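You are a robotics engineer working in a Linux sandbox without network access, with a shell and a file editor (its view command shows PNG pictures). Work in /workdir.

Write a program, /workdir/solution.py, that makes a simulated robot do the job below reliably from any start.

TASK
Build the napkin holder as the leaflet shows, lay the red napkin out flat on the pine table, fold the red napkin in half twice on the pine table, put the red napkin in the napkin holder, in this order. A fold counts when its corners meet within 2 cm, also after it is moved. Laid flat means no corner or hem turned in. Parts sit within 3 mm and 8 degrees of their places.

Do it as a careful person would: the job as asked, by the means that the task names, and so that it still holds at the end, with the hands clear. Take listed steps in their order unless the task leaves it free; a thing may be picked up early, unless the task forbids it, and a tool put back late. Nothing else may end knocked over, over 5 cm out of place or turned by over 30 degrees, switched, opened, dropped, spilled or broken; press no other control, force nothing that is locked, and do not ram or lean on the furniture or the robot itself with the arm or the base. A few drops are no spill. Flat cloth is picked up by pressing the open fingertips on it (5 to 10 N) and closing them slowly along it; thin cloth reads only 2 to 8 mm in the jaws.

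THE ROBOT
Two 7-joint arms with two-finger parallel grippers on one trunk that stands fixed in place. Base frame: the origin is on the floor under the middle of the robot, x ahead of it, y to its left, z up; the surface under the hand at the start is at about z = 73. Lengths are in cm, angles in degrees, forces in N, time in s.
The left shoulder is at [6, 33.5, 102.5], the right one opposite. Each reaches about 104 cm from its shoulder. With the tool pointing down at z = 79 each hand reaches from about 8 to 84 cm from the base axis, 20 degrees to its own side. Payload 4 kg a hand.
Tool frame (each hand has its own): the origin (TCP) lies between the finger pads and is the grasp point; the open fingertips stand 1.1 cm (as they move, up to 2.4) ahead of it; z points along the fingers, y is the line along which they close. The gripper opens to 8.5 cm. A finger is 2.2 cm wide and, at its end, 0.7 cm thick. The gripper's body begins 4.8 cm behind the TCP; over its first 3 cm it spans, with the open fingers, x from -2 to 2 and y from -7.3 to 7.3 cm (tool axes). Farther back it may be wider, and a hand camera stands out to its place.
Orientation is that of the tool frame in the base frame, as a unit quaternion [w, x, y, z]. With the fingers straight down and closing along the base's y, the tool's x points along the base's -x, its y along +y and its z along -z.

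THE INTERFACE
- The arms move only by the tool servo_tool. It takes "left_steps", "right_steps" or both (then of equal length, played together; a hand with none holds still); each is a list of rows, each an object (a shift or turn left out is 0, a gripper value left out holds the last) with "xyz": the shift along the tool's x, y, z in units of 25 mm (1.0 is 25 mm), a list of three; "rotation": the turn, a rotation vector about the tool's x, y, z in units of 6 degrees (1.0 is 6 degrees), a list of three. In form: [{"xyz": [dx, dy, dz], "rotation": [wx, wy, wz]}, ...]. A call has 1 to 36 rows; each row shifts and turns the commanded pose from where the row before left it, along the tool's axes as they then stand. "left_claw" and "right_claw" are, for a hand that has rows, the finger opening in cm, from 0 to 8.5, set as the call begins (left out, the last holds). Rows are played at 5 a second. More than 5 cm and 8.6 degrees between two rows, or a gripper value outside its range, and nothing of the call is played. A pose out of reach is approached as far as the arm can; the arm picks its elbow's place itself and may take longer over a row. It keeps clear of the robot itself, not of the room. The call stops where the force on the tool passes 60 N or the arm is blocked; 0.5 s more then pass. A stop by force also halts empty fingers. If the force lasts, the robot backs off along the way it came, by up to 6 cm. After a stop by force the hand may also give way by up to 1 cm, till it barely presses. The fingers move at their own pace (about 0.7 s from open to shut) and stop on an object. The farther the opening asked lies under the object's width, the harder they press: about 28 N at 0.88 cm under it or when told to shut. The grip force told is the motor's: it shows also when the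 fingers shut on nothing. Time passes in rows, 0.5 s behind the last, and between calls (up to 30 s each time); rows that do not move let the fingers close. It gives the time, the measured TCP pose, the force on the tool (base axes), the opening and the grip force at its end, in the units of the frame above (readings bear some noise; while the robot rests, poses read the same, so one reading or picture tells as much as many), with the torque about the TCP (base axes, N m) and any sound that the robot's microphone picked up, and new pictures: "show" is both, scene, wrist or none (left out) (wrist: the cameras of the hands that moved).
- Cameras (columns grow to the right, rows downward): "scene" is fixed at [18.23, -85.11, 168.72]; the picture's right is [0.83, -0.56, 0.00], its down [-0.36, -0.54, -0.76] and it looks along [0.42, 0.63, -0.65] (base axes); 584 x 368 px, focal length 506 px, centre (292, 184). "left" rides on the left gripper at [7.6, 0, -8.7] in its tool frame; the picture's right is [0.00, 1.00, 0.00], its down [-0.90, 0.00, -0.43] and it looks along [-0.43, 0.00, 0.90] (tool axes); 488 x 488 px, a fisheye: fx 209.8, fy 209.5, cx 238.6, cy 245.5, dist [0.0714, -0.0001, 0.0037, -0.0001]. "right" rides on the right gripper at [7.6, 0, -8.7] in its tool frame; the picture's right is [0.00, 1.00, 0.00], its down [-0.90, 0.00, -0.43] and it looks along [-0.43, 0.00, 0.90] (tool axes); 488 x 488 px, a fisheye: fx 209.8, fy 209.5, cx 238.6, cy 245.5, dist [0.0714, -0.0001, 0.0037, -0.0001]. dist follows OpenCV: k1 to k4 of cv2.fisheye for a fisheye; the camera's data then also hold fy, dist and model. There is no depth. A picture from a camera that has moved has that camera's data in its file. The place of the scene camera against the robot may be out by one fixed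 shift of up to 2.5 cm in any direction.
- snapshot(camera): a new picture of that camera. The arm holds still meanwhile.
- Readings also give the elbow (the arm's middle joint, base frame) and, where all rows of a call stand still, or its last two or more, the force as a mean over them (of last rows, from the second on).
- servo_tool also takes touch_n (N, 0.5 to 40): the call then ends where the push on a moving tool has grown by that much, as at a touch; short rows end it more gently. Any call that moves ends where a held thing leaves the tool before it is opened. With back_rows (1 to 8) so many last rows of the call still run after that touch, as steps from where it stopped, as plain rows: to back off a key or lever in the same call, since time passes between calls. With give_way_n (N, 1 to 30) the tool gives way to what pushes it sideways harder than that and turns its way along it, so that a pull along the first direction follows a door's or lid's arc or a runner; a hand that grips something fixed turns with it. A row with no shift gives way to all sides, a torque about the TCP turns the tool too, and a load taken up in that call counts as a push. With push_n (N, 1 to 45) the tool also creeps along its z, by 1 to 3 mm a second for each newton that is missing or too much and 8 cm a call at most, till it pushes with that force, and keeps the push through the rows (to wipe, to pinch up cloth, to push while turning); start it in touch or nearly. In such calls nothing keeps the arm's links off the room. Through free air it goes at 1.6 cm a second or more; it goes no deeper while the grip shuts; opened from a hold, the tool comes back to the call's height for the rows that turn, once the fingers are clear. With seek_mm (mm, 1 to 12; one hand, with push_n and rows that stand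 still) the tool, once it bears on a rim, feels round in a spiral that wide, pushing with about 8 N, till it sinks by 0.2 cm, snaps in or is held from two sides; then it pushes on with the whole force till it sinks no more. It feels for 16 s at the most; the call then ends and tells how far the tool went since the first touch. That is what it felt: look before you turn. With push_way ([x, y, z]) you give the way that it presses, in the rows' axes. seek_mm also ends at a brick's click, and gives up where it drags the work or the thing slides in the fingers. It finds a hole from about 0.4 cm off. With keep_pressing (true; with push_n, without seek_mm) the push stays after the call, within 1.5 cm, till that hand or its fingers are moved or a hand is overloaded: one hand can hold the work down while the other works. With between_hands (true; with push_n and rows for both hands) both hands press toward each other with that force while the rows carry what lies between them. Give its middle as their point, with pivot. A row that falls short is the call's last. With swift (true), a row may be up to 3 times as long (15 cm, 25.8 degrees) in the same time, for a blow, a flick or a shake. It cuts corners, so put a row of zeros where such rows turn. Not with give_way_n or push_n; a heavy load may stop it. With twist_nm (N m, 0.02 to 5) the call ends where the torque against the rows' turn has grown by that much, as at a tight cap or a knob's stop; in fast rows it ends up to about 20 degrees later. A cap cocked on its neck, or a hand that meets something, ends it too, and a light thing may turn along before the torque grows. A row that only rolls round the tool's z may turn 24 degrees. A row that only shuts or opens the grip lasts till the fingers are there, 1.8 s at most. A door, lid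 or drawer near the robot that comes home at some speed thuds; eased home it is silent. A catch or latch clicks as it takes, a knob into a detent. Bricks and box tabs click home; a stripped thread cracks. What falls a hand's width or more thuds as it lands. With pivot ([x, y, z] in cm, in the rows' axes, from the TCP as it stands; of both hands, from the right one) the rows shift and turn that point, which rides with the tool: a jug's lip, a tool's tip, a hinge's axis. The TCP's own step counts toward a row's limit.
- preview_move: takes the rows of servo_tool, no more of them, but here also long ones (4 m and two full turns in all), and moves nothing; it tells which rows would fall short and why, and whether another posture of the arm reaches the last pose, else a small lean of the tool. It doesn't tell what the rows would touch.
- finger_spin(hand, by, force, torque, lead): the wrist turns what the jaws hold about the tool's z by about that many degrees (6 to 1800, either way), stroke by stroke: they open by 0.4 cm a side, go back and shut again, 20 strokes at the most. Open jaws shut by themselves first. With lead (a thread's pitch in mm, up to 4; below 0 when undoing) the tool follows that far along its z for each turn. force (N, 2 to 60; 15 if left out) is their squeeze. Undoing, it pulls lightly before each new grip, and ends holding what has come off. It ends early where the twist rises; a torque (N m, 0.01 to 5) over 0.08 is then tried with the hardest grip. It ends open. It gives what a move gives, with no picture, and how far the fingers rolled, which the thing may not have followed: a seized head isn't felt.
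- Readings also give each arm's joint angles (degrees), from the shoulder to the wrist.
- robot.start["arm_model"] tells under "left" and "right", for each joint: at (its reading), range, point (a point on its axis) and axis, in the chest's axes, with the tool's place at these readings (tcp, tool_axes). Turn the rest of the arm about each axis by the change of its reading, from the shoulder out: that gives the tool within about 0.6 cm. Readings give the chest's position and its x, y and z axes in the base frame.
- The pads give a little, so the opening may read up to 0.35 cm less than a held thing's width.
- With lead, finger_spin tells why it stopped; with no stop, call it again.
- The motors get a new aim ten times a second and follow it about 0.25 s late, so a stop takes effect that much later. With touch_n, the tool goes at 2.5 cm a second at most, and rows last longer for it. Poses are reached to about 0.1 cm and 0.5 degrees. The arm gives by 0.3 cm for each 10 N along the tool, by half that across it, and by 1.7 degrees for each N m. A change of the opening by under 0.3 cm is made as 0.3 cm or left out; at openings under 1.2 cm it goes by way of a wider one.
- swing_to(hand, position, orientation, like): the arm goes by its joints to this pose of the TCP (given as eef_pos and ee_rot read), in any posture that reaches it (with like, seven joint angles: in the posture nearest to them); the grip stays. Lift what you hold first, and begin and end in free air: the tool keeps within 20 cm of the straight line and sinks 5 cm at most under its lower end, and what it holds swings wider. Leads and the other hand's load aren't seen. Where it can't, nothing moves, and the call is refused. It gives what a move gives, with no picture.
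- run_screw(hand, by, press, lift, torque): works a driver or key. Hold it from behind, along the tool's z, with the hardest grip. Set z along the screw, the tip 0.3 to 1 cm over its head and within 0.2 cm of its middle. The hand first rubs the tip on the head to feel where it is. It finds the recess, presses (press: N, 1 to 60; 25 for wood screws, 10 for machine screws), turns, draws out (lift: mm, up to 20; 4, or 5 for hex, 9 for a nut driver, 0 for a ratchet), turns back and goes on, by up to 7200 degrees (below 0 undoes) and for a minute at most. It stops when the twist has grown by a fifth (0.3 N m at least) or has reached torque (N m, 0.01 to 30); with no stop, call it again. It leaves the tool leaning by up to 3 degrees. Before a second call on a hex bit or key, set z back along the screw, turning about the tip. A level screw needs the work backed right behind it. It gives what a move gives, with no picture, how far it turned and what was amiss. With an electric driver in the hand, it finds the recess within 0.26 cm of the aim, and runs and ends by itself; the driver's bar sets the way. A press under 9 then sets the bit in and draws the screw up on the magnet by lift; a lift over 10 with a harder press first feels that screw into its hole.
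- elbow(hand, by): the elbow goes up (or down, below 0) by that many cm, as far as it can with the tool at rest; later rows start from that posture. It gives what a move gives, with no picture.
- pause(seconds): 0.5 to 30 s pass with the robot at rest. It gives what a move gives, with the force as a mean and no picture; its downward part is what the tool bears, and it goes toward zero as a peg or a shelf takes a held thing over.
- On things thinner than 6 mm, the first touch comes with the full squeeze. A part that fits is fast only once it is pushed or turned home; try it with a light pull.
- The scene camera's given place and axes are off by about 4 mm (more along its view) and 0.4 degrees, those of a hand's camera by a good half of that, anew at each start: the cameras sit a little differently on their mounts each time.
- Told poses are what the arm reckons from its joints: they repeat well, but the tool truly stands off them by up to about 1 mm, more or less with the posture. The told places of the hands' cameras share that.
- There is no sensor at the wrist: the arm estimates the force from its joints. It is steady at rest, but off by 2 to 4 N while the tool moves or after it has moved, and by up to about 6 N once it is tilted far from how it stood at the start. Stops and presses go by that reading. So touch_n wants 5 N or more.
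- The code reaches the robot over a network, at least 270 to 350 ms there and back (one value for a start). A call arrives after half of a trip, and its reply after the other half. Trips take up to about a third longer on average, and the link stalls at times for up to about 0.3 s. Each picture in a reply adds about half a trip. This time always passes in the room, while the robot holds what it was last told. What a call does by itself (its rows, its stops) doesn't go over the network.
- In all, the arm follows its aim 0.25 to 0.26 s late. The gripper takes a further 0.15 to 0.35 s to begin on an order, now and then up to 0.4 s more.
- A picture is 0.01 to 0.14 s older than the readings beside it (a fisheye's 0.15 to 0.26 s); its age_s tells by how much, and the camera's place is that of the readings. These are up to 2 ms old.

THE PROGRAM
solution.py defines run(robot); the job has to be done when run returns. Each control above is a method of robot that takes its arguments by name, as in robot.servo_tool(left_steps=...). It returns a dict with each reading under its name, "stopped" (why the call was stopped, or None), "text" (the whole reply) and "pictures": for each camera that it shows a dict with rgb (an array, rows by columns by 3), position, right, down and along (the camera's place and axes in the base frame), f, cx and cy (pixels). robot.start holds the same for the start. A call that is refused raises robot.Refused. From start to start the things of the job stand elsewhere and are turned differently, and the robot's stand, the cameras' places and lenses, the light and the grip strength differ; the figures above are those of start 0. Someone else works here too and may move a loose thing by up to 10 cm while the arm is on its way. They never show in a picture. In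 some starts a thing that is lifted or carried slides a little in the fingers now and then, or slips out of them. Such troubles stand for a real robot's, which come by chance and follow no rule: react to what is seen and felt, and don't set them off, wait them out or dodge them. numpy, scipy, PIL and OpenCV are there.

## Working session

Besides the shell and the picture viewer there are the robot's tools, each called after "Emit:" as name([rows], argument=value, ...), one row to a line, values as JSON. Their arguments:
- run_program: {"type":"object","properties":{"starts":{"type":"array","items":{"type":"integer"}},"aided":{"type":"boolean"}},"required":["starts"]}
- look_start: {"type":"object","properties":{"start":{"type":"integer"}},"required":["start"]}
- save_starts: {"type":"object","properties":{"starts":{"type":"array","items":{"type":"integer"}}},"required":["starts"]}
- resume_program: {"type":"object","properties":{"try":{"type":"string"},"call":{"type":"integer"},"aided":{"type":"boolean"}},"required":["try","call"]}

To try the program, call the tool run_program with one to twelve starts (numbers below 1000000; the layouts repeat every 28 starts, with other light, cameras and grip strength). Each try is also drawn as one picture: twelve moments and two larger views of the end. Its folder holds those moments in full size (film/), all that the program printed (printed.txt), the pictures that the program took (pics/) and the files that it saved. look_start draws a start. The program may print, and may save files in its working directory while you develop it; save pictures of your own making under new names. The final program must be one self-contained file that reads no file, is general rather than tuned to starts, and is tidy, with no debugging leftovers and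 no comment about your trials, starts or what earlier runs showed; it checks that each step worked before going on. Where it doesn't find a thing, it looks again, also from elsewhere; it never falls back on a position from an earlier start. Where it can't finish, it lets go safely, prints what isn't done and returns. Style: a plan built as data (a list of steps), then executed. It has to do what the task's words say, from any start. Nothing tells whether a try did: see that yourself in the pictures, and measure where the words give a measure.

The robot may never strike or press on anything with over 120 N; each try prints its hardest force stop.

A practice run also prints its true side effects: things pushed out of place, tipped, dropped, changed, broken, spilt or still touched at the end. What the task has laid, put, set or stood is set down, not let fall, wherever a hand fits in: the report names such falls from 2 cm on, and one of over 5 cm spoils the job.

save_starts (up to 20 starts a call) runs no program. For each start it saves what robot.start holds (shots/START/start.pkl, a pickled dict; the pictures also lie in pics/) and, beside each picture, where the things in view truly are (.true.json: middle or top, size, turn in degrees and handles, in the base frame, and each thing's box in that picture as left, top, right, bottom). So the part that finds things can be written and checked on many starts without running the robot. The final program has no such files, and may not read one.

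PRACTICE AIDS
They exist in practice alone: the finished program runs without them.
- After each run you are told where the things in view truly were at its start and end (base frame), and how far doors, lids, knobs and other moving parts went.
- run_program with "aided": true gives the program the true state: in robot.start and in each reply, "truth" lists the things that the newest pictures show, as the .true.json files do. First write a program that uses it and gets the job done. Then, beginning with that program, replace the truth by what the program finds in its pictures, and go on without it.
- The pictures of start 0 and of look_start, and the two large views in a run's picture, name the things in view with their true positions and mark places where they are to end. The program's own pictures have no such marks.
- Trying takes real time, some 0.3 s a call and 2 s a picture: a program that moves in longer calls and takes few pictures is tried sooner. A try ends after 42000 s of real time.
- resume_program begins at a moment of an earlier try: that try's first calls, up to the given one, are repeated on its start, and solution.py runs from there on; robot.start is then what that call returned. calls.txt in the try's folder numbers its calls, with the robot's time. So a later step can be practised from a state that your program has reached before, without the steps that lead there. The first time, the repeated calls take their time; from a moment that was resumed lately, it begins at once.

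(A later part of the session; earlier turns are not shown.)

```bash
cd /workdir; cat src/h_napkin.py src/i_cloth.py
```

```text
# ---------------------------------------------------------------- seeing the napkin

CLOTH_Z = TABLE_Z + 0.15
CHECK = 3.9
SIDE = 8 * CHECK


def across(v):
    """The level vector a quarter turn to the left."""
    return np.array([-v[1], v[0]])


def crossing(way, point, other_way, other_point):
    """Where two level lines meet."""
    return point + way * np.linalg.lstsq(np.column_stack([way, -other_way]), other_point - point, rcond=None)[0][0]


@dataclass(eq=False)
class Corner:
    """A pointed place of the napkin's outline; `sides` lead away from it, the cloth to the left of the first."""
    tip: np.ndarray
    sides: np.ndarray
    gap: float = 0.0
    plain: float = 0.0

    def point(self, a, b):
        return self.tip + a * self.sides[0] + b * self.sides[1]


class Spread:
    """The napkin as seen from above, on the table's level."""

    def __init__(self, views, middle, z=CLOTH_Z):
        self.grid = Grid(middle, 40, 0.125)
        points = self.grid.points(z)
        nearness = np.array([(view.sample(view.clear, points) > 0.9) / np.linalg.norm(points - view.origin, axis=-1)
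                             for view in views])
        self.seen = nearness.max(0) > 0
        self.redness = np.choose(nearness.argmax(0), [view.sample(view.redness, points) for view in views]) * self.seen
        full = np.median(np.r_[self.redness[self.redness > 0.4], 1.0])
        red = cv2.morphologyEx(np.uint8(self.redness > 0.3 * full), cv2.MORPH_OPEN, disc(1))
        outlines = cv2.findContours(cv2.morphologyEx(red, cv2.MORPH_CLOSE, disc(6)), cv2.RETR_EXTERNAL,
                                    cv2.CHAIN_APPROX_NONE)[0]
        outline = max(outlines, key=cv2.contourArea, default=np.zeros((1, 1, 2), np.int32))
        self.cloth = cv2.drawContours(np.zeros(self.grid.shape, np.float32), [outline], 0, 1, -1)
        self.area = self.cloth.sum() * self.grid.cell ** 2
        self.outline = self.evenly(self.grid.xy(outline[:, 0, ::-1]))
        ground = cv2.morphologyEx(self.redness, cv2.MORPH_CLOSE, disc(5))
        self.lines = np.clip((ground - self.redness) / np.maximum(0.5 * ground, 0.2), 0, 1) * self.cloth

    @staticmethod
    def evenly(points):
        """A closed line, smoothed, as points a millimetre apart that run anticlockwise."""
        points = ndimage.gaussian_filter1d(points, 1.5, axis=0, mode="wrap")
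        if cv2.contourArea(np.float32(points), oriented=True) < 0:
            points = points[::-1]
        run = np.r_[0, np.cumsum(np.linalg.norm(np.diff(points, axis=0), axis=1))]
        return np.column_stack([np.interp(np.arange(0, run[-1] + 0.05, 0.1), run, values) for values in points.T])

    def value(self, image, xy):
        return ndimage.map_coordinates(image, np.moveaxis(self.grid.cells(xy), -1, 0), order=1, output=float)

    @property
    def middle(self):
        return self.grid.xy(np.argwhere(self.cloth).mean(0))

    @property
    def in_full_view(self):
        rim = self.outline[:, None] + np.array([toward(angle)[:2] for angle in range(0, 360, 90)])
        return self.area > 60 and self.value(self.seen, rim).min() > 0.5

    @cached_property
    def points(self):
        """All pointed places of the outline, those most like a flat corner of the napkin first."""
        ahead, behind = (np.roll(self.outline, -shift, 0) - self.outline for shift in (25, -25))
        angle = np.degrees(np.arctan2(ahead[:, 0] * behind[:, 1] - ahead[:, 1] * behind[:, 0], np.sum(ahead * behind, 1)))
        angle = ndimage.gaussian_filter1d(angle % 360, 2, mode="wrap")
        peaks = np.flatnonzero((angle == ndimage.minimum_filter1d(angle, 41, mode="wrap")) & (angle < 135))
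        return sorted(map(self.corner_at, peaks), key=lambda corner: -corner.plain)

    def corner_at(self, index):
        runs = [self.outline.take(index + way * np.arange(7, 36), 0, mode="wrap") for way in (1, -1)]
        sides = np.array([unit(run[-10:].mean(0) - run[:10].mean(0)) for run in runs])
        tip = crossing(sides[0], runs[0].mean(0), sides[1], runs[1].mean(0))
        if norm(tip - self.outline[index]) > 1.5:
            return Corner(self.outline[index], sides, 1.5)
        corner = Corner(tip, sides, np.linalg.norm(self.outline - tip, axis=1).min())
        corner.plain = self.plainness(corner)
        return corner

    def plainness(self, corner):
        """From 0 to 1, how much a corner looks like one whole check that lies flat, with bare table round it."""
        steps = np.arange(-1.0, 5.6, 0.1)
        a, b = np.meshgrid(steps, steps, indexing="ij")
        xy = corner.point(a[..., None], b[..., None])
        lines, cloth, seen = (self.value(image, xy) for image in (self.lines, self.cloth, self.seen))
        score = np.exp(-(corner.sides[0] @ corner.sides[1] / 0.4) ** 2 - (corner.gap / 1.0) ** 2) * seen.mean() ** 4
        for image in (lines, lines.T):
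            ridge = ndimage.maximum_filter1d(image[:, (steps > 0.7) & (steps < 5.2)], 4, axis=0).mean(1)
            score *= np.max(np.minimum(ridge / 0.8, 1) * np.exp(-((steps - CHECK + 0.1) / 0.9) ** 4))
        inner = (np.minimum(a, b) > 0.6) & (np.maximum(a, b) < 2.8)
        outer = (np.minimum(a, b) < -0.5) & (np.maximum(a, b) < 4)
        return float(score * np.exp(-5 * lines[inner].mean()) * (1 - cloth[outer].mean()))

    @cached_property
    def box(self):
        """The corners, anticlockwise, of the four straight lines that best follow the outline."""
        box = cv2.boxPoints(cv2.minAreaRect(np.float32(self.outline))).astype(float)
        for _ in range(2):
            ways = [unit(side) for side in np.roll(box, -1, 0) - box]
            nearest = np.argmin([np.abs((self.outline - start) @ across(way)) for start, way in zip(box, ways)], 0)
            if np.bincount(nearest, minlength=4).min() < 20:
                break
            lines = [cv2.fitLine(np.float32(self.outline[nearest == k]) * 5, cv2.DIST_HUBER, 0, 0.01, 0.01).reshape(2, 2)
                     for k in range(4)]
            box = np.array([crossing(*lines[k - 1], *lines[k]) for k in range(4)]) / 5
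        return box

    @property
    def lengths(self):
        return np.linalg.norm(np.roll(self.box, -1, 0) - self.box, axis=1)

    @property
    def dents(self):
        """For each corner of the box, how far the outline near it strays from the box."""
        box = np.float32(self.box)
        strays = np.abs([cv2.pointPolygonTest(box, point, True) for point in self.outline.tolist()])
        distances = np.linalg.norm(self.outline - self.box[:, None], axis=-1)
        return np.maximum(distances.min(1), (strays * (distances == distances.min(0))).max(1))

    @cached_property
    def square(self):
        """Where the corners would be if all of the napkin lay as its visible checks do."""
        sides = np.roll(self.box, -1, 0) - self.box
        rough = np.degrees(np.angle(np.sum((sides @ (1, 1j)) ** 4))) / 4
        on_lines, cloth = (self.grid.xy(np.argwhere(image > 0.5)[::3]) for image in (self.lines, self.cloth))

        def beat(angle):
            return np.exp(2j * np.pi * (on_lines @ toward(angle)[:2]) / CHECK).sum()

        yaw = max(rough + np.arange(-12, 12, 0.5), key=lambda angle: abs(beat(angle)) + abs(beat(angle + 90)))
        axes, middle = np.array([toward(yaw)[:2], toward(yaw + 90)[:2]]), []
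        for axis in axes:
            along = cloth @ axis
            nearest = along.mean() + wrap(np.angle(beat(heading(axis))) / (2 * np.pi) * CHECK - along.mean(), CHECK)
            middle.append(min(nearest + CHECK * np.array([0, -1, 1]), key=lambda m: np.sum(np.abs(along - m) > SIDE / 2 + 0.4)))
        return (middle + SIDE / 2 * np.array([(1, 1), (-1, 1), (-1, -1), (1, -1)])) @ axes

    def shortfall(self):
        """The point of the whole napkin's rim that is farthest from any cloth, and the outline's point nearest to it."""
        rim = np.concatenate(np.linspace(self.square, np.roll(self.square, -1, 0), 12, endpoint=False))
        distances = np.linalg.norm(rim[:, None] - self.outline, axis=-1)
        worst = np.argmax(distances.min(1))
        return rim[worst], self.outline[distances[worst].argmin()]

    def hems(self):
        """Places along the outline, as straight `Corner`s, scored by how much they look like a flat hem."""
        along, inward = np.meshgrid(np.arange(-2.5, 2.6, 0.1), np.arange(0.6, 4.8, 0.1), indexing="ij")
        for index in range(0, len(self.outline), 15):
            run = self.outline.take(index + np.arange(-20, 21), 0, mode="wrap")
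            way = unit(run[-1] - run[0])
            hem = Corner(run[20], np.array([way, across(way)]))
            lines = self.value(self.lines, hem.point(along[..., None], inward[..., None]))
            rung = ndimage.maximum_filter1d(lines[:, :24], 4, axis=0).mean(1).max()
            rail = ndimage.maximum_filter1d(lines[:, 26:], 4, axis=1).mean(0).max()
            bend = np.abs((run - run.mean(0)) @ across(way)).max()
            hem.plain = rung * rail * np.exp(-5 * max(lines[:, :24].mean() - 0.15, 0) - (bend / 0.5) ** 2)
            yield hem


# ---------------------------------------------------------------- handling cloth

PINCH = 3.5
NIP, BITE, NIP_FORCE = 3.0, 1.7, 8.0
WORK_MIDDLE = (-21.0, 37.0)
FAR_ROW = -6.0


@dataclass(eq=False)
class Hold:
    """Where the fingers stand, and the line along which they close, to nip a point of the napkin's edge."""
    point: np.ndarray
    closing: np.ndarray
    worth: float
    edge: np.ndarray


def touching(xy, R, opening, z=TABLE_Z):
    """The TCP's place at which the lowest edge of the fingertips touches a level at this point."""
    low = fingertip(opening) * R[:, 2] - 1.1 * np.clip(R[2, 0] / 0.15, -1, 1) * R[:, 0]
    tips = block((-1.1, 1.1), (-opening / 2 - 0.7, opening / 2 + 0.7), [fingertip(opening)]) @ R.T
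    return at(np.asarray(xy)[:2] - low[:2], z - tips[:, 2].min())


def gripper_points(p, R, opening):
    boxes = [block(*(np.linspace(low, high, 4) for low, high in box.T)) for box in gripper_boxes(opening)]
    points = np.concatenate(boxes)
    return np.r_[points, points * (1, -1, 1)] @ R.T + p


def downward(R):
    return (-UP @ R).tolist()


class Hands:
    """Pinching, pressing and dragging cloth on the table beside the holder."""

    def __init__(self, rig, builder):
        self.rig, self.builder = rig, builder

    @property
    def table(self):
        return self.builder.frame

    def spot(self, u, v):
        return self.table.point(u, v)[:2]

    def way(self, angle):
        return toward(self.table.yaw + angle)[:2]

    def stands(self, hand, xy, closing, opening=PINCH, z=TABLE_Z):
        """(cost, place, attitude) for either way round to set both fingertips down at a point, where in reach."""
        obstacles, found = self.builder.obstacles(), []
        obstacles = obstacles[np.linalg.norm(obstacles[:, :2] - xy, axis=1) < 32]
        for yaw in heading(closing) + np.array([-90, 90]):
            for lean in sorted(range(-25, 46, 5), key=abs):
                R = attitude(yaw, lean, yaw)
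                p = touching(xy, R, opening, z)
                room = gripper_gaps((obstacles - p) @ R, gripper_boxes(opening)).min(initial=9)
                if room > 0.6 and all(reachable(hand, p + lift * UP, R, WRIST_REACH - 0.7) for lift in (0, 3)):
                    found.append(((lean / 25) ** 2 + (wrap(yaw - bearing(hand, p)) / 90) ** 2, p, R))
                    break
        return sorted(found, key=lambda stand: stand[0])

    @staticmethod
    def apart(left, right, opening=PINCH):
        """Whether the hands keep clear of each other at these poses, with the arms uncrossed."""
        gap = gripper_gaps((gripper_points(*left, opening) - right[0]) @ right[1], gripper_boxes(opening)).min()
        order = wrap(bearing("right", wrist_of(*left)) - bearing("right", wrist_of(*right)))
        beyond = norm((wrist_of(*left) - SHOULDER["right"])[:2]) - norm((wrist_of(*right) - SHOULDER["right"])[:2])
        return gap > 2.5 and (order > 5 or beyond > 15 and order > -14)

    def press(self, hand, p, R, opening, force):
        """Sets the fingertips down where `touching` has put them, and presses."""
        self.rig.follow({hand: self.rig.over(hand, p + 4 * UP, R, 86.0)}, claws={hand: opening})
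        self.rig.move(hand, p + 0.7 * UP, R, step=1.5)
        self.rig.stay([hand], 5, push_n=force, push_way=downward(R))

    def drag(self, hand, by, force=6.0, step=1.0):
        self.rig.shift(hand, at(by, 0), step=step, push_n=force, push_way=downward(self.rig.pose(hand)[1]))

    def pinch(self, hand, p, R, opening=PINCH, force=7.0):
        self.press(hand, p, R, opening, force)
        self.twist = self.rig.reading[hand + "_ft_torque"] @ R
        self.rig.stay([hand], 4, claw=0, push_n=force, push_way=downward(R))
        self.rig.shift(hand, 1.0 * UP, step=1)
        return self.has_cloth(hand)

    def has_cloth(self, hand):
        return self.rig.opening(hand) > 0.07

    def rise(self, hands, by=8.0):
        poses = {hand: self.rig.pose(hand) for hand in hands}
        self.rig.follow({hand: [(p + 2 * UP, R), (drawn_in(hand, p + by * UP, R), R)] for hand, (p, R) in poses.items()},
                        step=2.5)

    def release(self, hands, opening=PINCH, smooth=True):
        """Opens the fingers, on the table if the pinch is to be smoothed out, and lifts them off."""
        for hand in hands if smooth else ():
            way = downward(self.rig.pose(hand)[1])
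            self.rig.stay([hand], 4, push_n=5.0, push_way=way)
            self.rig.stay([hand], 4, claw=opening, push_n=5.0, push_way=way)
        if not smooth:
            self.rig.stay(hands, 4, claw=opening)
        self.rise(hands)

    def look(self, around=None, z=CLOTH_Z):
        """The napkin, seen whole by the left hand's camera, with the right hand out of the way."""
        rig = self.rig
        aside = drawn_in("right", self.table.point(-24, -4, 98), attitude(15, 10, 15))
        if norm(rig.place("right") - aside) > 2:
            rig.travel("right", aside, attitude(15, 10, 15), height=92)
        spots = [self.spot(*place) for place in (WORK_MIDDLE, (8, 34), (-20, 10), (20, 40))]
        spots = ([] if around is None else [around]) + spots
        for _ in range(7):
            middle = spots.pop(0)
            view = rig.look_down("left", at(middle - self.way(0), 110), self.table.yaw, lean=7, claw=WIDE)
            spread = Spread([view], middle, z)
            dbg_look(spread, view)
            if spread.in_full_view and norm(spread.middle - middle) < 12:
                return spread
            spots = [spread.middle] + spots if spread.area > 30 else spots + [middle]
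        raise Trouble("the napkin isn't to be seen")


class Spreader(Hands):
    """Opens the crumpled napkin by lifting it at two places and drawing it, taut, over the table's front edge."""

    def holds(self, spread):
        found, inset = [], BITE - NIP / 2
        for corner in spread.points:
            inward = unit(corner.sides.sum(0))
            if corner.plain > 0.25:
                found += [Hold(corner.tip + inset * a + 0.5 * b, a, 0.4 + 2 * corner.plain, corner.tip)
                          for a, b in (corner.sides, corner.sides[::-1])]
            else:
                found.append(Hold(corner.tip + (inset + corner.gap) * inward, inward, 0.2 + 2 * corner.plain, corner.tip))
        return found + [Hold(hem.point(0, inset), hem.sides[1], 0.8 * hem.plain, hem.tip) for hem in spread.hems()]

    def pairs(self, spread):
        """Pairs of holds for the left and the right hand, the most promising first."""
        def promise(pair):
            span = pair[0].edge - pair[1].edge
            offsets = (spread.outline - pair[1].edge) @ across(unit(span))
            overhang = min(offsets.max(), -offsets.min())
            remote = abs((fault - pair[1].edge) @ across(unit(span))) if spread.area > 0.85 * SIDE ** 2 else 0
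            return (pair[0].worth + pair[1].worth + min(norm(span), 29) / 12 - max(norm(span) - 32, 0) / 2
                    - overhang / 8 + remote / 15)

        fault = spread.shortfall()[0]
        pairs = [pair for pair in itertools.permutations(self.holds(spread), 2)
                 if norm(pair[0].point - pair[1].point) > 12 and unit(pair[0].point - pair[1].point) @ self.way(70) > -0.2]
        return sorted(((promise(pair), pair) for pair in pairs), key=lambda item: -item[0])

    def plan_pair(self, pair):
        """The cost, and for each hand its pose at the hold and its yaw when the napkin is laid."""
        spin, options = wrap(self.table.yaw + 90 - heading(pair[0].edge - pair[1].edge)), []
        for hand, hold, side in zip(HANDS, pair, (90, -90)):
            middle = bearing(hand, self.spot(*WORK_MIDDLE) + 15 * self.way(side))
            options.append([])
            for cost, p, R in self.stands(hand, hold.point, hold.closing, NIP):
                roll = wrap(split_attitude(R)[0] - middle) + spin
                options[-1].append((cost + (roll / 90) ** 2, (p, R), middle + np.clip(roll, -115, 115)))
        plans = [(left[0] + right[0], dict(zip(HANDS, (left[1:], right[1:]))))
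                 for left, right in itertools.product(*options) if self.apart(left[1], right[1])]
        return min(plans, key=lambda plan: plan[0], default=None)

    def fetch(self, spread):
        """Slides the napkin to where both hands reach it."""
        by = self.spot(*WORK_MIDDLE) - spread.middle
        inner = spread.grid.xy(np.argwhere(cv2.erode(spread.cloth, disc(22)))[::25])
        corners = [corner.point(3.5, 3.5) for corner in spread.points if corner.plain > 0.4]
        ahead = [point for point in corners if unit(point - spread.middle) @ unit(by) > 0.3]
        for point in ahead + sorted(inner, key=lambda point: 2 * abs((point - spread.middle) @ across(by)) - point @ by):
            for _, p, R in self.stands("left", point, across(toward(bearing("left", point))), 0.0):
                if reachable("left", p + at(by, 0), R):
                    self.press("left", p, R, 0.0, 6.0)
                    self.drag("left", by, step=1.8)
                    self.rise(["left"])
                    return
        raise Trouble("the napkin is out of reach")

    def line(self, u, z, width, yaws, v=WORK_MIDDLE[1]):
        """Poses for both hands across the table, their fingertips `width` apart."""
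        poses = {}
        for hand, side in zip(HANDS, (1, -1)):
            xy = self.spot(u, v + side * width / 2)
            for lean in range(0, 64, 2):
                R = turn((0, 1, 0), np.clip(2 * (30 - xy[0]), 0, 25)) @ attitude(yaws[hand], lean, bearing(hand, xy))
                poses[hand] = (at(xy, z) - fingertip(0) * R[:, 2], R)
                if stretch(hand, *poses[hand]) < WRIST_REACH - 2:
                    break
        return poses

    def span(self):
        left, right = (p + fingertip(0) * R[:, 2] for p, R in map(self.rig.pose, HANDS))
        return norm(left - right)

    def go(self, *stages, **options):
        return self.rig.follow({hand: [stage[hand] for stage in stages] for hand in HANDS}, **options)

    def lay_from(self, plan):
        """Pinches the napkin with both hands, lifts it, pulls it taut and lays it down."""
        rig, yaws = self.rig, {hand: yaw for hand, (_, yaw) in plan.items()}
        held = all(self.pinch(hand, *plan[hand][0], NIP, NIP_FORCE) for hand in HANDS)
        dbg('nip', [rig.opening(hand) for hand in HANDS], [round(norm(split_attitude(plan[hand][0][1])[1])) for hand in HANDS], [round(y) for y in yaws.values()])
        if not held:
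            self.release(HANDS, smooth=False)
            return
        width = self.span() - 1.0
        self.rise(HANDS, 10)
        self.go(self.line(WORK_MIDDLE[0], 108, max(width, 16), yaws), step=2.5)
        full = SIDE - 0.2 - sum(0.5 * abs(np.sin(np.radians(yaw - self.table.yaw))) for yaw in yaws.values())
        if self.go(self.line(WORK_MIDDLE[0], 108, max(full, width), yaws), step=0.3, touch_n=5):
            full = self.span() - 0.8
        dbg('taut at', round(full, 1), [rig.opening(hand) for hand in HANDS])
        dbg_scene('hang')
        self.go(*(self.line(u, z, full, yaws) for u, z in ((WORK_MIDDLE[0], 108), (-45, 107), (-45, 86))), step=2.5)
        dbg_scene('low')
        self.go(*(self.line(u, z, full, yaws) for u, z in ((-36, 80), (FAR_ROW - 5, 76), (FAR_ROW, TABLE_Z + 0.7))), step=2.0)
        dbg('laid', [rig.opening(hand) for hand in HANDS])
        self.release(HANDS, 2.0, smooth=False)

    def spread_once(self, spread):
        pairs = self.pairs(spread)
        far = norm(spread.middle - self.spot(*WORK_MIDDLE)) > 14
        plans = []
        for promise, pair in pairs[:80]:
            if promise < pairs[0][0] - 0.2 and (far or plans):
                break
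            if plan := self.plan_pair(pair):
                plans.append((plan[0] / 20 - promise, plan[1], pair))
        if not plans:
            return self.fetch(spread)
        _, plan, pair = min(plans, key=lambda plan: plan[0])
        dbg_pair(pair)
        self.lay_from(plan)
```

```bash
cd /workdir; cat src/d_holder.py src/f_grips.py; cat dev/head1.py dev/sol_build.py dev/rows.sh dev/lg.sh dev/z.py; ls runs | tail -30; df -h /workdir | tail -1
```

```text
# ---------------------------------------------------------------- finding the holder's base

HOLDER_TOP = 75.8
HOLDER_HALF = 13.2
SOCKET_OFFSET = 11.2
SOCKET_DEPTH = 0.8
SLOT_HALF = (5.05, 0.73)
HOLE_RADIUS = 1.27
SLOTS = {"back": (1, 0), "left": (0, 1), "right": (0, -1)}
HOLES = {"back left": (1, 1), "back right": (1, -1), "front left": (-1, 1), "front right": (-1, -1)}


@dataclass
class Holder:
    """The base's top: x runs from its open side to the back, y to the left."""
    middle: np.ndarray
    yaw: float

    def point(self, x, y, z=HOLDER_TOP):
        return at(self.middle, z) + x * toward(self.yaw) + y * toward(self.yaw + 90)

    def local(self, p):
        return ((np.asarray(p)[..., :2] - self.middle) @ turn(UP, self.yaw)[:2, :2])

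    def socket(self, name):
        return self.point(*SOCKET_OFFSET * np.array({**SLOTS, **HOLES}[name]))


def holder_edges():
    """Points on the edges of the base's top, their normals toward the top's bright wood, and what they outline."""
    edges, names = [], []

    def rectangle(name, middle, half, side):
        for axis, sign in itertools.product((0, 1), (-1, 1)):
            normal, along = sign * np.eye(2)[axis], np.eye(2)[1 - axis]
            span = half[1 - axis] - 0.3
            for s in np.linspace(-span, span, max(4, int(span / 0.3))):
                edges.append(np.r_[middle + normal * half[axis] + along * s, side * normal])
                names.append(name)

    rectangle("base", np.zeros(2), (HOLDER_HALF, HOLDER_HALF), -1)
    for name, (x, y) in SLOTS.items():
        rectangle(name, SOCKET_OFFSET * np.array([x, y]), SLOT_HALF[::-1] if x else SLOT_HALF, 1)
    for (name, place), angle in itertools.product(HOLES.items(), range(0, 360, 12)):
        normal = toward(angle)[:2]
        edges.append(np.r_[SOCKET_OFFSET * np.array(place) + HOLE_RADIUS * normal, normal])
        names.append(name)
    return *np.pad(np.reshape(edges, (-1, 2, 2)), ((0, 0), (0, 0), (0, 1))).transpose(1, 0, 2), np.array(names)


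EDGE_POINTS, EDGE_NORMALS, EDGE_NAMES = holder_edges()


def placed_edges(holder):
    R = turn(UP, holder.yaw)
    return EDGE_POINTS @ R.T + holder.point(0, 0), EDGE_NORMALS @ R.T


def search_holder(view, around, reach, filled=()):
    """The place within `reach` of a point at which the base's edges match the picture best."""
    grid, kernel = Grid(around, reach + 20, 0.3), Grid((0, 0), 19.5, 0.3)
    points = grid.points(HOLDER_TOP)
    slopes = np.array(np.gradient(cv2.GaussianBlur(view.sample(view.shade, points), (0, 0), 1.0)))
    slopes *= view.sample(view.clear, points) / (np.hypot(*slopes) + 0.04)
    bare, best = ~np.isin(EDGE_NAMES, filled), (-np.inf, None)
    for yaw in np.arange(-40, 41, 1.5):
        edge, normals = (values[bare] for values in placed_edges(Holder(np.zeros(2), yaw)))
        weights = np.zeros((2,) + kernel.shape, np.float32)
        weights[(slice(None), *np.rint(kernel.cells(edge)).astype(int).T)] = normals[:, :2].T
        score = sum(cv2.matchTemplate(slope, weight, cv2.TM_CCORR) for slope, weight in zip(slopes, weights))
        cell = np.unravel_index(score.argmax(), score.shape)
        if score[cell] > best[0]:
            best = (score[cell], Holder(grid.xy(cell) - kernel.corner, yaw))
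    return best[1]


def seen_edges(view, holder, reach, filled):
    """Which edge points show within `reach` of where they are expected, at which pixels, and which are in sight."""
    points, normals = placed_edges(holder)
    offsets = np.arange(-reach, reach + 0.01, 0.03)
    lines = points[:, None] + offsets[:, None] * normals[:, None]
    rise = ndimage.gaussian_filter1d(view.sample(view.shade, lines), 2, order=1, mode="nearest") / 0.03
    peak = rise.argmax(1)
    clear = (view.sample(view.clear, lines).min(1) > 0.9) & ~np.isin(EDGE_NAMES, filled)
    found = np.flatnonzero(clear & (rise.max(1) > 0.3) & (peak > 1) & (peak < len(offsets) - 2))
    return found, view.project(lines[found, peak[found]]), np.flatnonzero(clear)


def fit_holder(views, holder, filled=(), calibrate=False, judged=EDGE_NAMES):
    """The base's refined place and the share of the judged edges that fit; can also correct the camera's mount."""
    def misses(x):
        points, normals = placed_edges(Holder(x[:2], x[2]))
        if calibrate:
            for view in views:
                view.set_mount(x[3:])
        return np.concatenate([np.sum((view.on_level(pixels, HOLDER_TOP) - points[found]) * normals[found], 1)
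                               for view, (found, pixels, _) in zip(views, seen)] + [(x - prior) * firmness])

    x = prior = np.r_[holder.middle, holder.yaw, views[0].mount if calibrate else []]
    firmness = np.array([0.1, 0.1, 0.05] + [0.15] * 6)[:len(x)]
    for reach in (0.9, 0.5, 0.3):
        seen = [seen_edges(view, Holder(x[:2], x[2]), reach, filled) for view in views]
        x = optimize.least_squares(misses, x, loss="cauchy", f_scale=reach / 6).x
    found, in_sight = (np.isin(EDGE_NAMES[np.concatenate([edges[k] for edges in seen])], judged) for k in (0, 2))
    return Holder(x[:2], x[2]), np.sum(found & (np.abs(misses(x)[:len(found)]) < 0.1)) / max(in_sight.sum(), 20)


# ---------------------------------------------------------------- grips on the parts

@dataclass
class Grip:
    """How a part is held: the TCP and the tool's axes in the part's own axes, and the width it has there."""
    point: np.ndarray
    axes: np.ndarray
    width: float

    @classmethod
    def of(cls, part, p, R, width):
        return cls((p - part.foot) @ part.axes, part.axes.T @ R, width)

    def tool(self, part):
        return part.points(self.point), part.axes @ self.axes

    def part(self, shape, p, R):
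        axes = R @ self.axes.T
        return Part(shape, p - axes @ self.point, axes)

    def holds(self, opening):
        return self.width - 0.45 < opening < self.width + 0.3


@dataclass
class Pick:
    """A part, and how the hand is to come to it."""
    part: Part
    grip: Grip
    opening: float
    spin: float = 0.0
    tilt: float = 0.0
    cost: float = 0.0

    def tool(self, part):
        return self.grip.tool(tilted(part.spun(self.spin), self.tilt))


def tilted(part, angle):
    """The part tipped about the x axis through its foot."""
    return Part(part.shape, part.foot, part.axes @ turn((1, 0, 0), angle))


def like(part, other):
    """The same part, its own axes turned as nearly like the other's as its symmetry allows."""
    turns = (0, 180) if part.shape is FENCE else range(360)
    return max((part.spun(angle) for angle in turns), key=lambda spun: spun.axes[:, 0] @ other.axes[:, 0])


def pads_on(contact, frame, lean, drop, width):
    """The tool pose whose pads, closing along the frame's y, cover a point and end `drop` below it."""
    R, (cos, sin, _) = frame @ attitude(0, lean, 0), np.abs(toward(lean))
    side = min(1.1, 1.15 * drop / (cos + sin)) if drop > 1 else 1.1
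    overlap = (drop - side * sin) / cos
    return contact + np.sign(lean) * (1.1 - side) * R[:, 0] - (fingertip(width) - overlap) * R[:, 2], R


def upright_grip(shape, lean, along=0.5):
    """From above: across a fence's pickets, or on a tree's lowest tier."""
    contact, drop, width = ((along, 0, 2.9), 1.55, 0.7) if shape is FENCE else ((0, 0, 2.25), 1.15, 3.2)
    return Grip(*pads_on(np.array(contact), np.eye(3), lean, drop, width), width)


def lying_tree_grip(part, lean, facing=0):
    """On the lowest tier, the camera toward the tip unless `facing` turns it round."""
    frame = turn(UP, heading(part.axes[:, 2]) + facing)
    return Grip.of(part, *pads_on(part.points((0, 0, 2.25)), frame, lean, 1.25, 3.2), 3.2)


def lying_fence_grip(part, end, facing, lean):
    """Near one end, between the foot and the pickets' tips."""
    up, along = part.axes[:, 1] * np.sign(part.axes[2, 1]), part.axes[:, 0] * facing
    frame = np.column_stack([along, np.cross(up, along), up])
    return Grip.of(part, *pads_on(part.points((3.6 * end, 0, 2.1)), frame, lean, 0.2, 4.2), 4.2)


def edge_first(goal, grip, side, last_tilt):
    """Tool poses that dip a part's edge into its socket, slide it to the wall and set it upright there."""
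    long = goal.shape is FENCE
    corner = np.array([5.0, side * 0.7, 0]) if long else np.array([0, side * 1.2, 0])
    stages = ((-0.35, -0.35, -0.8, 15, 2.5), (-0.35, -0.3, 0.22, 15, 2.5), (0.12, -0.3, 0.28, 15, 2.5),
              (0.12, -0.25, 0.28, 15, 0), (0.05, 0.1, 0.3, 15, 0), (0, 0.15, 0.55, 6, 0), (0, 0.1, SOCKET_DEPTH, 0, 0))
    way = []
    for x, y, depth, tilt, pitch in stages:
        axes = goal.axes @ turn((1, 0, 0), -side * max(tilt, last_tilt)) @ turn((0, 1, 0), pitch * long)
        spot = goal.points(corner + (x * long, side * y, SOCKET_DEPTH - depth))
        way.append(grip.tool(Part(goal.shape, spot - axes @ corner, axes)))
    return way
exec(open('/workdir/dev/off.py').read())
import os
V=int(os.getcwd().split('start')[-1])//28
def run(robot):
    global SPY
    SPY=spy=Spy(robot); rig=Rig(spy); b=dev_builder(rig,spy)
    rig.follow({'left':[PARK['left']],'right':[([50,-15,99],attitude(15,15,15))]})
    s=Spreader(rig,b)
    sp=s.look(s.spot(8,34)); s.fetch(sp); sp=s.look()
    for k in range(4):
        s.spread_once(sp); sp=s.look()
        if sp.area>0.92*SIDE**2: break
    Y={}
    def note(tag): rig.call('snapshot',camera='scene'); dbg(tag,spy.n,spy.corners().tolist(),[np.round(tip(h),1).tolist() for h in Y])
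    def tip(h): p,R=rig.pose(h); return p+2.45*R[:,2]
    def pose(h,q):
        for lean in range(0,64,2):
            R=attitude(Y[h],lean,bearing(h,q)) if h not in LEAN else attitude(Y[h],LEAN[h],s.table.yaw); p=q-2.45*R[:,2]
            if stretch(h,p,R)<70.5: break
        return p,R
    LEAN={}
    def go(*pts,**o): dbg(rig.follow({h:[pose(h,q[h]) for q in pts] for h in Y},**o))
    def pinch(H,C,op):
        Y.clear()
        for h,xy in H.items():
            if h in LEAN: R=attitude(heading(C)+(-90 if h=='left' else 90),LEAN[h],heading(C)-90); p=touching(xy,R,op)
            else: _,p,R=s.stands(h,xy,C,op)[0]
            Y[h]=split_attitude(R)[0]; dbg('pinch',s.pinch(h,p,R,op),rig.opening(h))
        note('pinched')
    def free(z=CLOTH_Z,around=None):
        rig.stay(list(Y),5,claw=3.5); s.rise(list(Y)); return s.look(around,z)
    def mid(sp,axis):
        m=(sp.box+np.roll(sp.box,-1,0))/2; return m[np.argmax(m@axis)],m[np.argmin(m@axis)]
    def lay(H,d,end,z0=73.0,back=22):
        c=np.mean(list(H.values()),0); Q=lambda u,z:{h:at(H[h]-c+end-u*d,z0+z) for h in H}
        go({h:at(H[h],92) for h in H},step=1.2); note('hang'); 
        for h in H: Y[h]+=TURN
        go(Q(back,19),step=1.5); rig.stay(list(H),5)
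        go(Q(back-3*(back>20),14),Q(back*0.6,10.5 if back>20 else 8),Q(back*0.27,4.5),Q(0,0.9),step=1.2); note('held')
    TURN=0
    a,c=mid(sp,s.way(90)); w=unit(a-c); d=across(w)
    H={'left':a-1.3*w,'right':c+1.3*w}; pinch(H,d,4.4); lay(H,d,s.spot(-33,37)); sp=free()
exec(open('/workdir/dev/off.py').read())
def run(robot):
    global SPY
    SPY=spy=Spy(robot); rig=Rig(spy); b=Builder(rig)
    rig.follow({'left':[PARK['left']],'right':[([55,-18,97],attitude(15,15,15))]})
    b.find_holder()
    try:
        for s in [*SLOTS,*HOLES]: b.fill(s)
    except Trouble as e: print(e)
    rig.look_down('right',b.holder.point(-8,0,105))
    if spy.truth:
        h=named(spy.truth,'napkin holder')[0]; H=Holder(np.array(h['centre'][:2]),h['yaw']+90)
        print('SEATED',sum(abs(t['foot_top_z'][0]-75)<0.15 and t['tilt']<3 for t in named(spy.truth,'fence')+named(spy.truth,'tree')))
#!/bin/bash
# rows.sh RUNPREFIX [scale] [max cols] [skip]: one row of top pictures a start
rm -f /workdir/v/a.png; python - "$@" <<'P'
import sys,glob,cv2,numpy as np
sys.path.insert(0,'/workdir'); from montage import montage
pre=sys.argv[1] if sys.argv[1]!='last' else sorted(glob.glob('/workdir/runs/*'))[-1].split('/')[-1][:3]
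sc=float(sys.argv[2]) if len(sys.argv)>2 else 1; mx=int(sys.argv[3]) if len(sys.argv)>3 else 8; skip=int(sys.argv[4]) if len(sys.argv)>4 else 0
rows=[]
for run in sorted(glob.glob(f'/workdir/runs/{pre}*')):
    fs=sorted(glob.glob(run+'/top_*.png')); fs=fs[skip:skip+mx] if skip>=0 else fs[-mx:]
    r=[cv2.resize(cv2.imread(f),None,fx=sc,fy=sc,interpolation=cv2.INTER_AREA) for f in fs]
    if r: cv2.putText(r[0],run.split('start')[-1],(4,r[0].shape[0]-6),0,0.6,(0,255,255),2); rows.append(r)
n=max(map(len,rows)); cv2.imwrite('/workdir/v/a.png',montage([im for r in rows for im in r+[np.zeros_like(r[0])]*(n-len(r))],n)); print(pre)
P
#!/bin/bash
# lg.sh RUN [from] [to]: compact log
d=$(ls -d /workdir/runs/*$1 | tail -1)
sed -e 's/ j \[[^]]*\]//g' -e "s/'//g" -e 's/ real [0-9]*//' -e 's/_steps//g' -e 's/servo //' -e 's/push_way: \[[^]]*\],\? \?//' $d/log.txt | grep -v snapshot | awk -v a=${2:-0} -v b=${3:-9999} '{ if ($1+0>0) n=$1; if (n>=a && n<=b) print }' | cut -c1-${W:-190}
# z.py cols item... ; item = RUN:N:t (top view of napkin) | RUN:N:cam[:x0,y0,x1,y1]
exec(open('/workdir/dev/off.py').read())
import os
if os.path.exists('/workdir/v/a.png'): os.remove('/workdir/v/a.png')
S=int(os.environ.get('S',480)); ims=[]
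for it in sys.argv[2:]:
    run,n,k,*box=it.split(':'); pics,t=load(run,int(n))
    if k[0]=='t':
        p=[p for c,p in pics.items() if c!='scene'][0]; nap=named(t,'red napkin')[0]; half=float(k[1:] or 19)
        im=top(mkview(p),nap['centre'],half,2*half/S)
    else:
        im=bgr(np.array(list(pics.values())[0]['rgb']))
        if box: x0,y0,x1,y1=map(int,box[0].split(',')); im=im[y0:y1,x0:x1]
    im=cv2.resize(im,(S,S),interpolation=cv2.INTER_CUBIC); cv2.putText(im,it[:22],(4,16),0,0.5,(255,255,0),1); ims.append(im)
cv2.imwrite('/workdir/v/a.png',montage(ims,int(sys.argv[1])))
025_start50
025_start78
026_start114
026_start142
026_start2
026_start30
026_start58
026_start86
027_start138
027_start148
027_start195
027_start212
027_start41
027_start7
027_start76
027_start89
028_start114
028_start142
028_start2
028_start30
028_start58
028_start86
029_start106
030_start195
031_start110
031_start119
031_start13
031_start156
031_start33
031_start76
/dev/vda        252G  3.1G   79G   4% /
```

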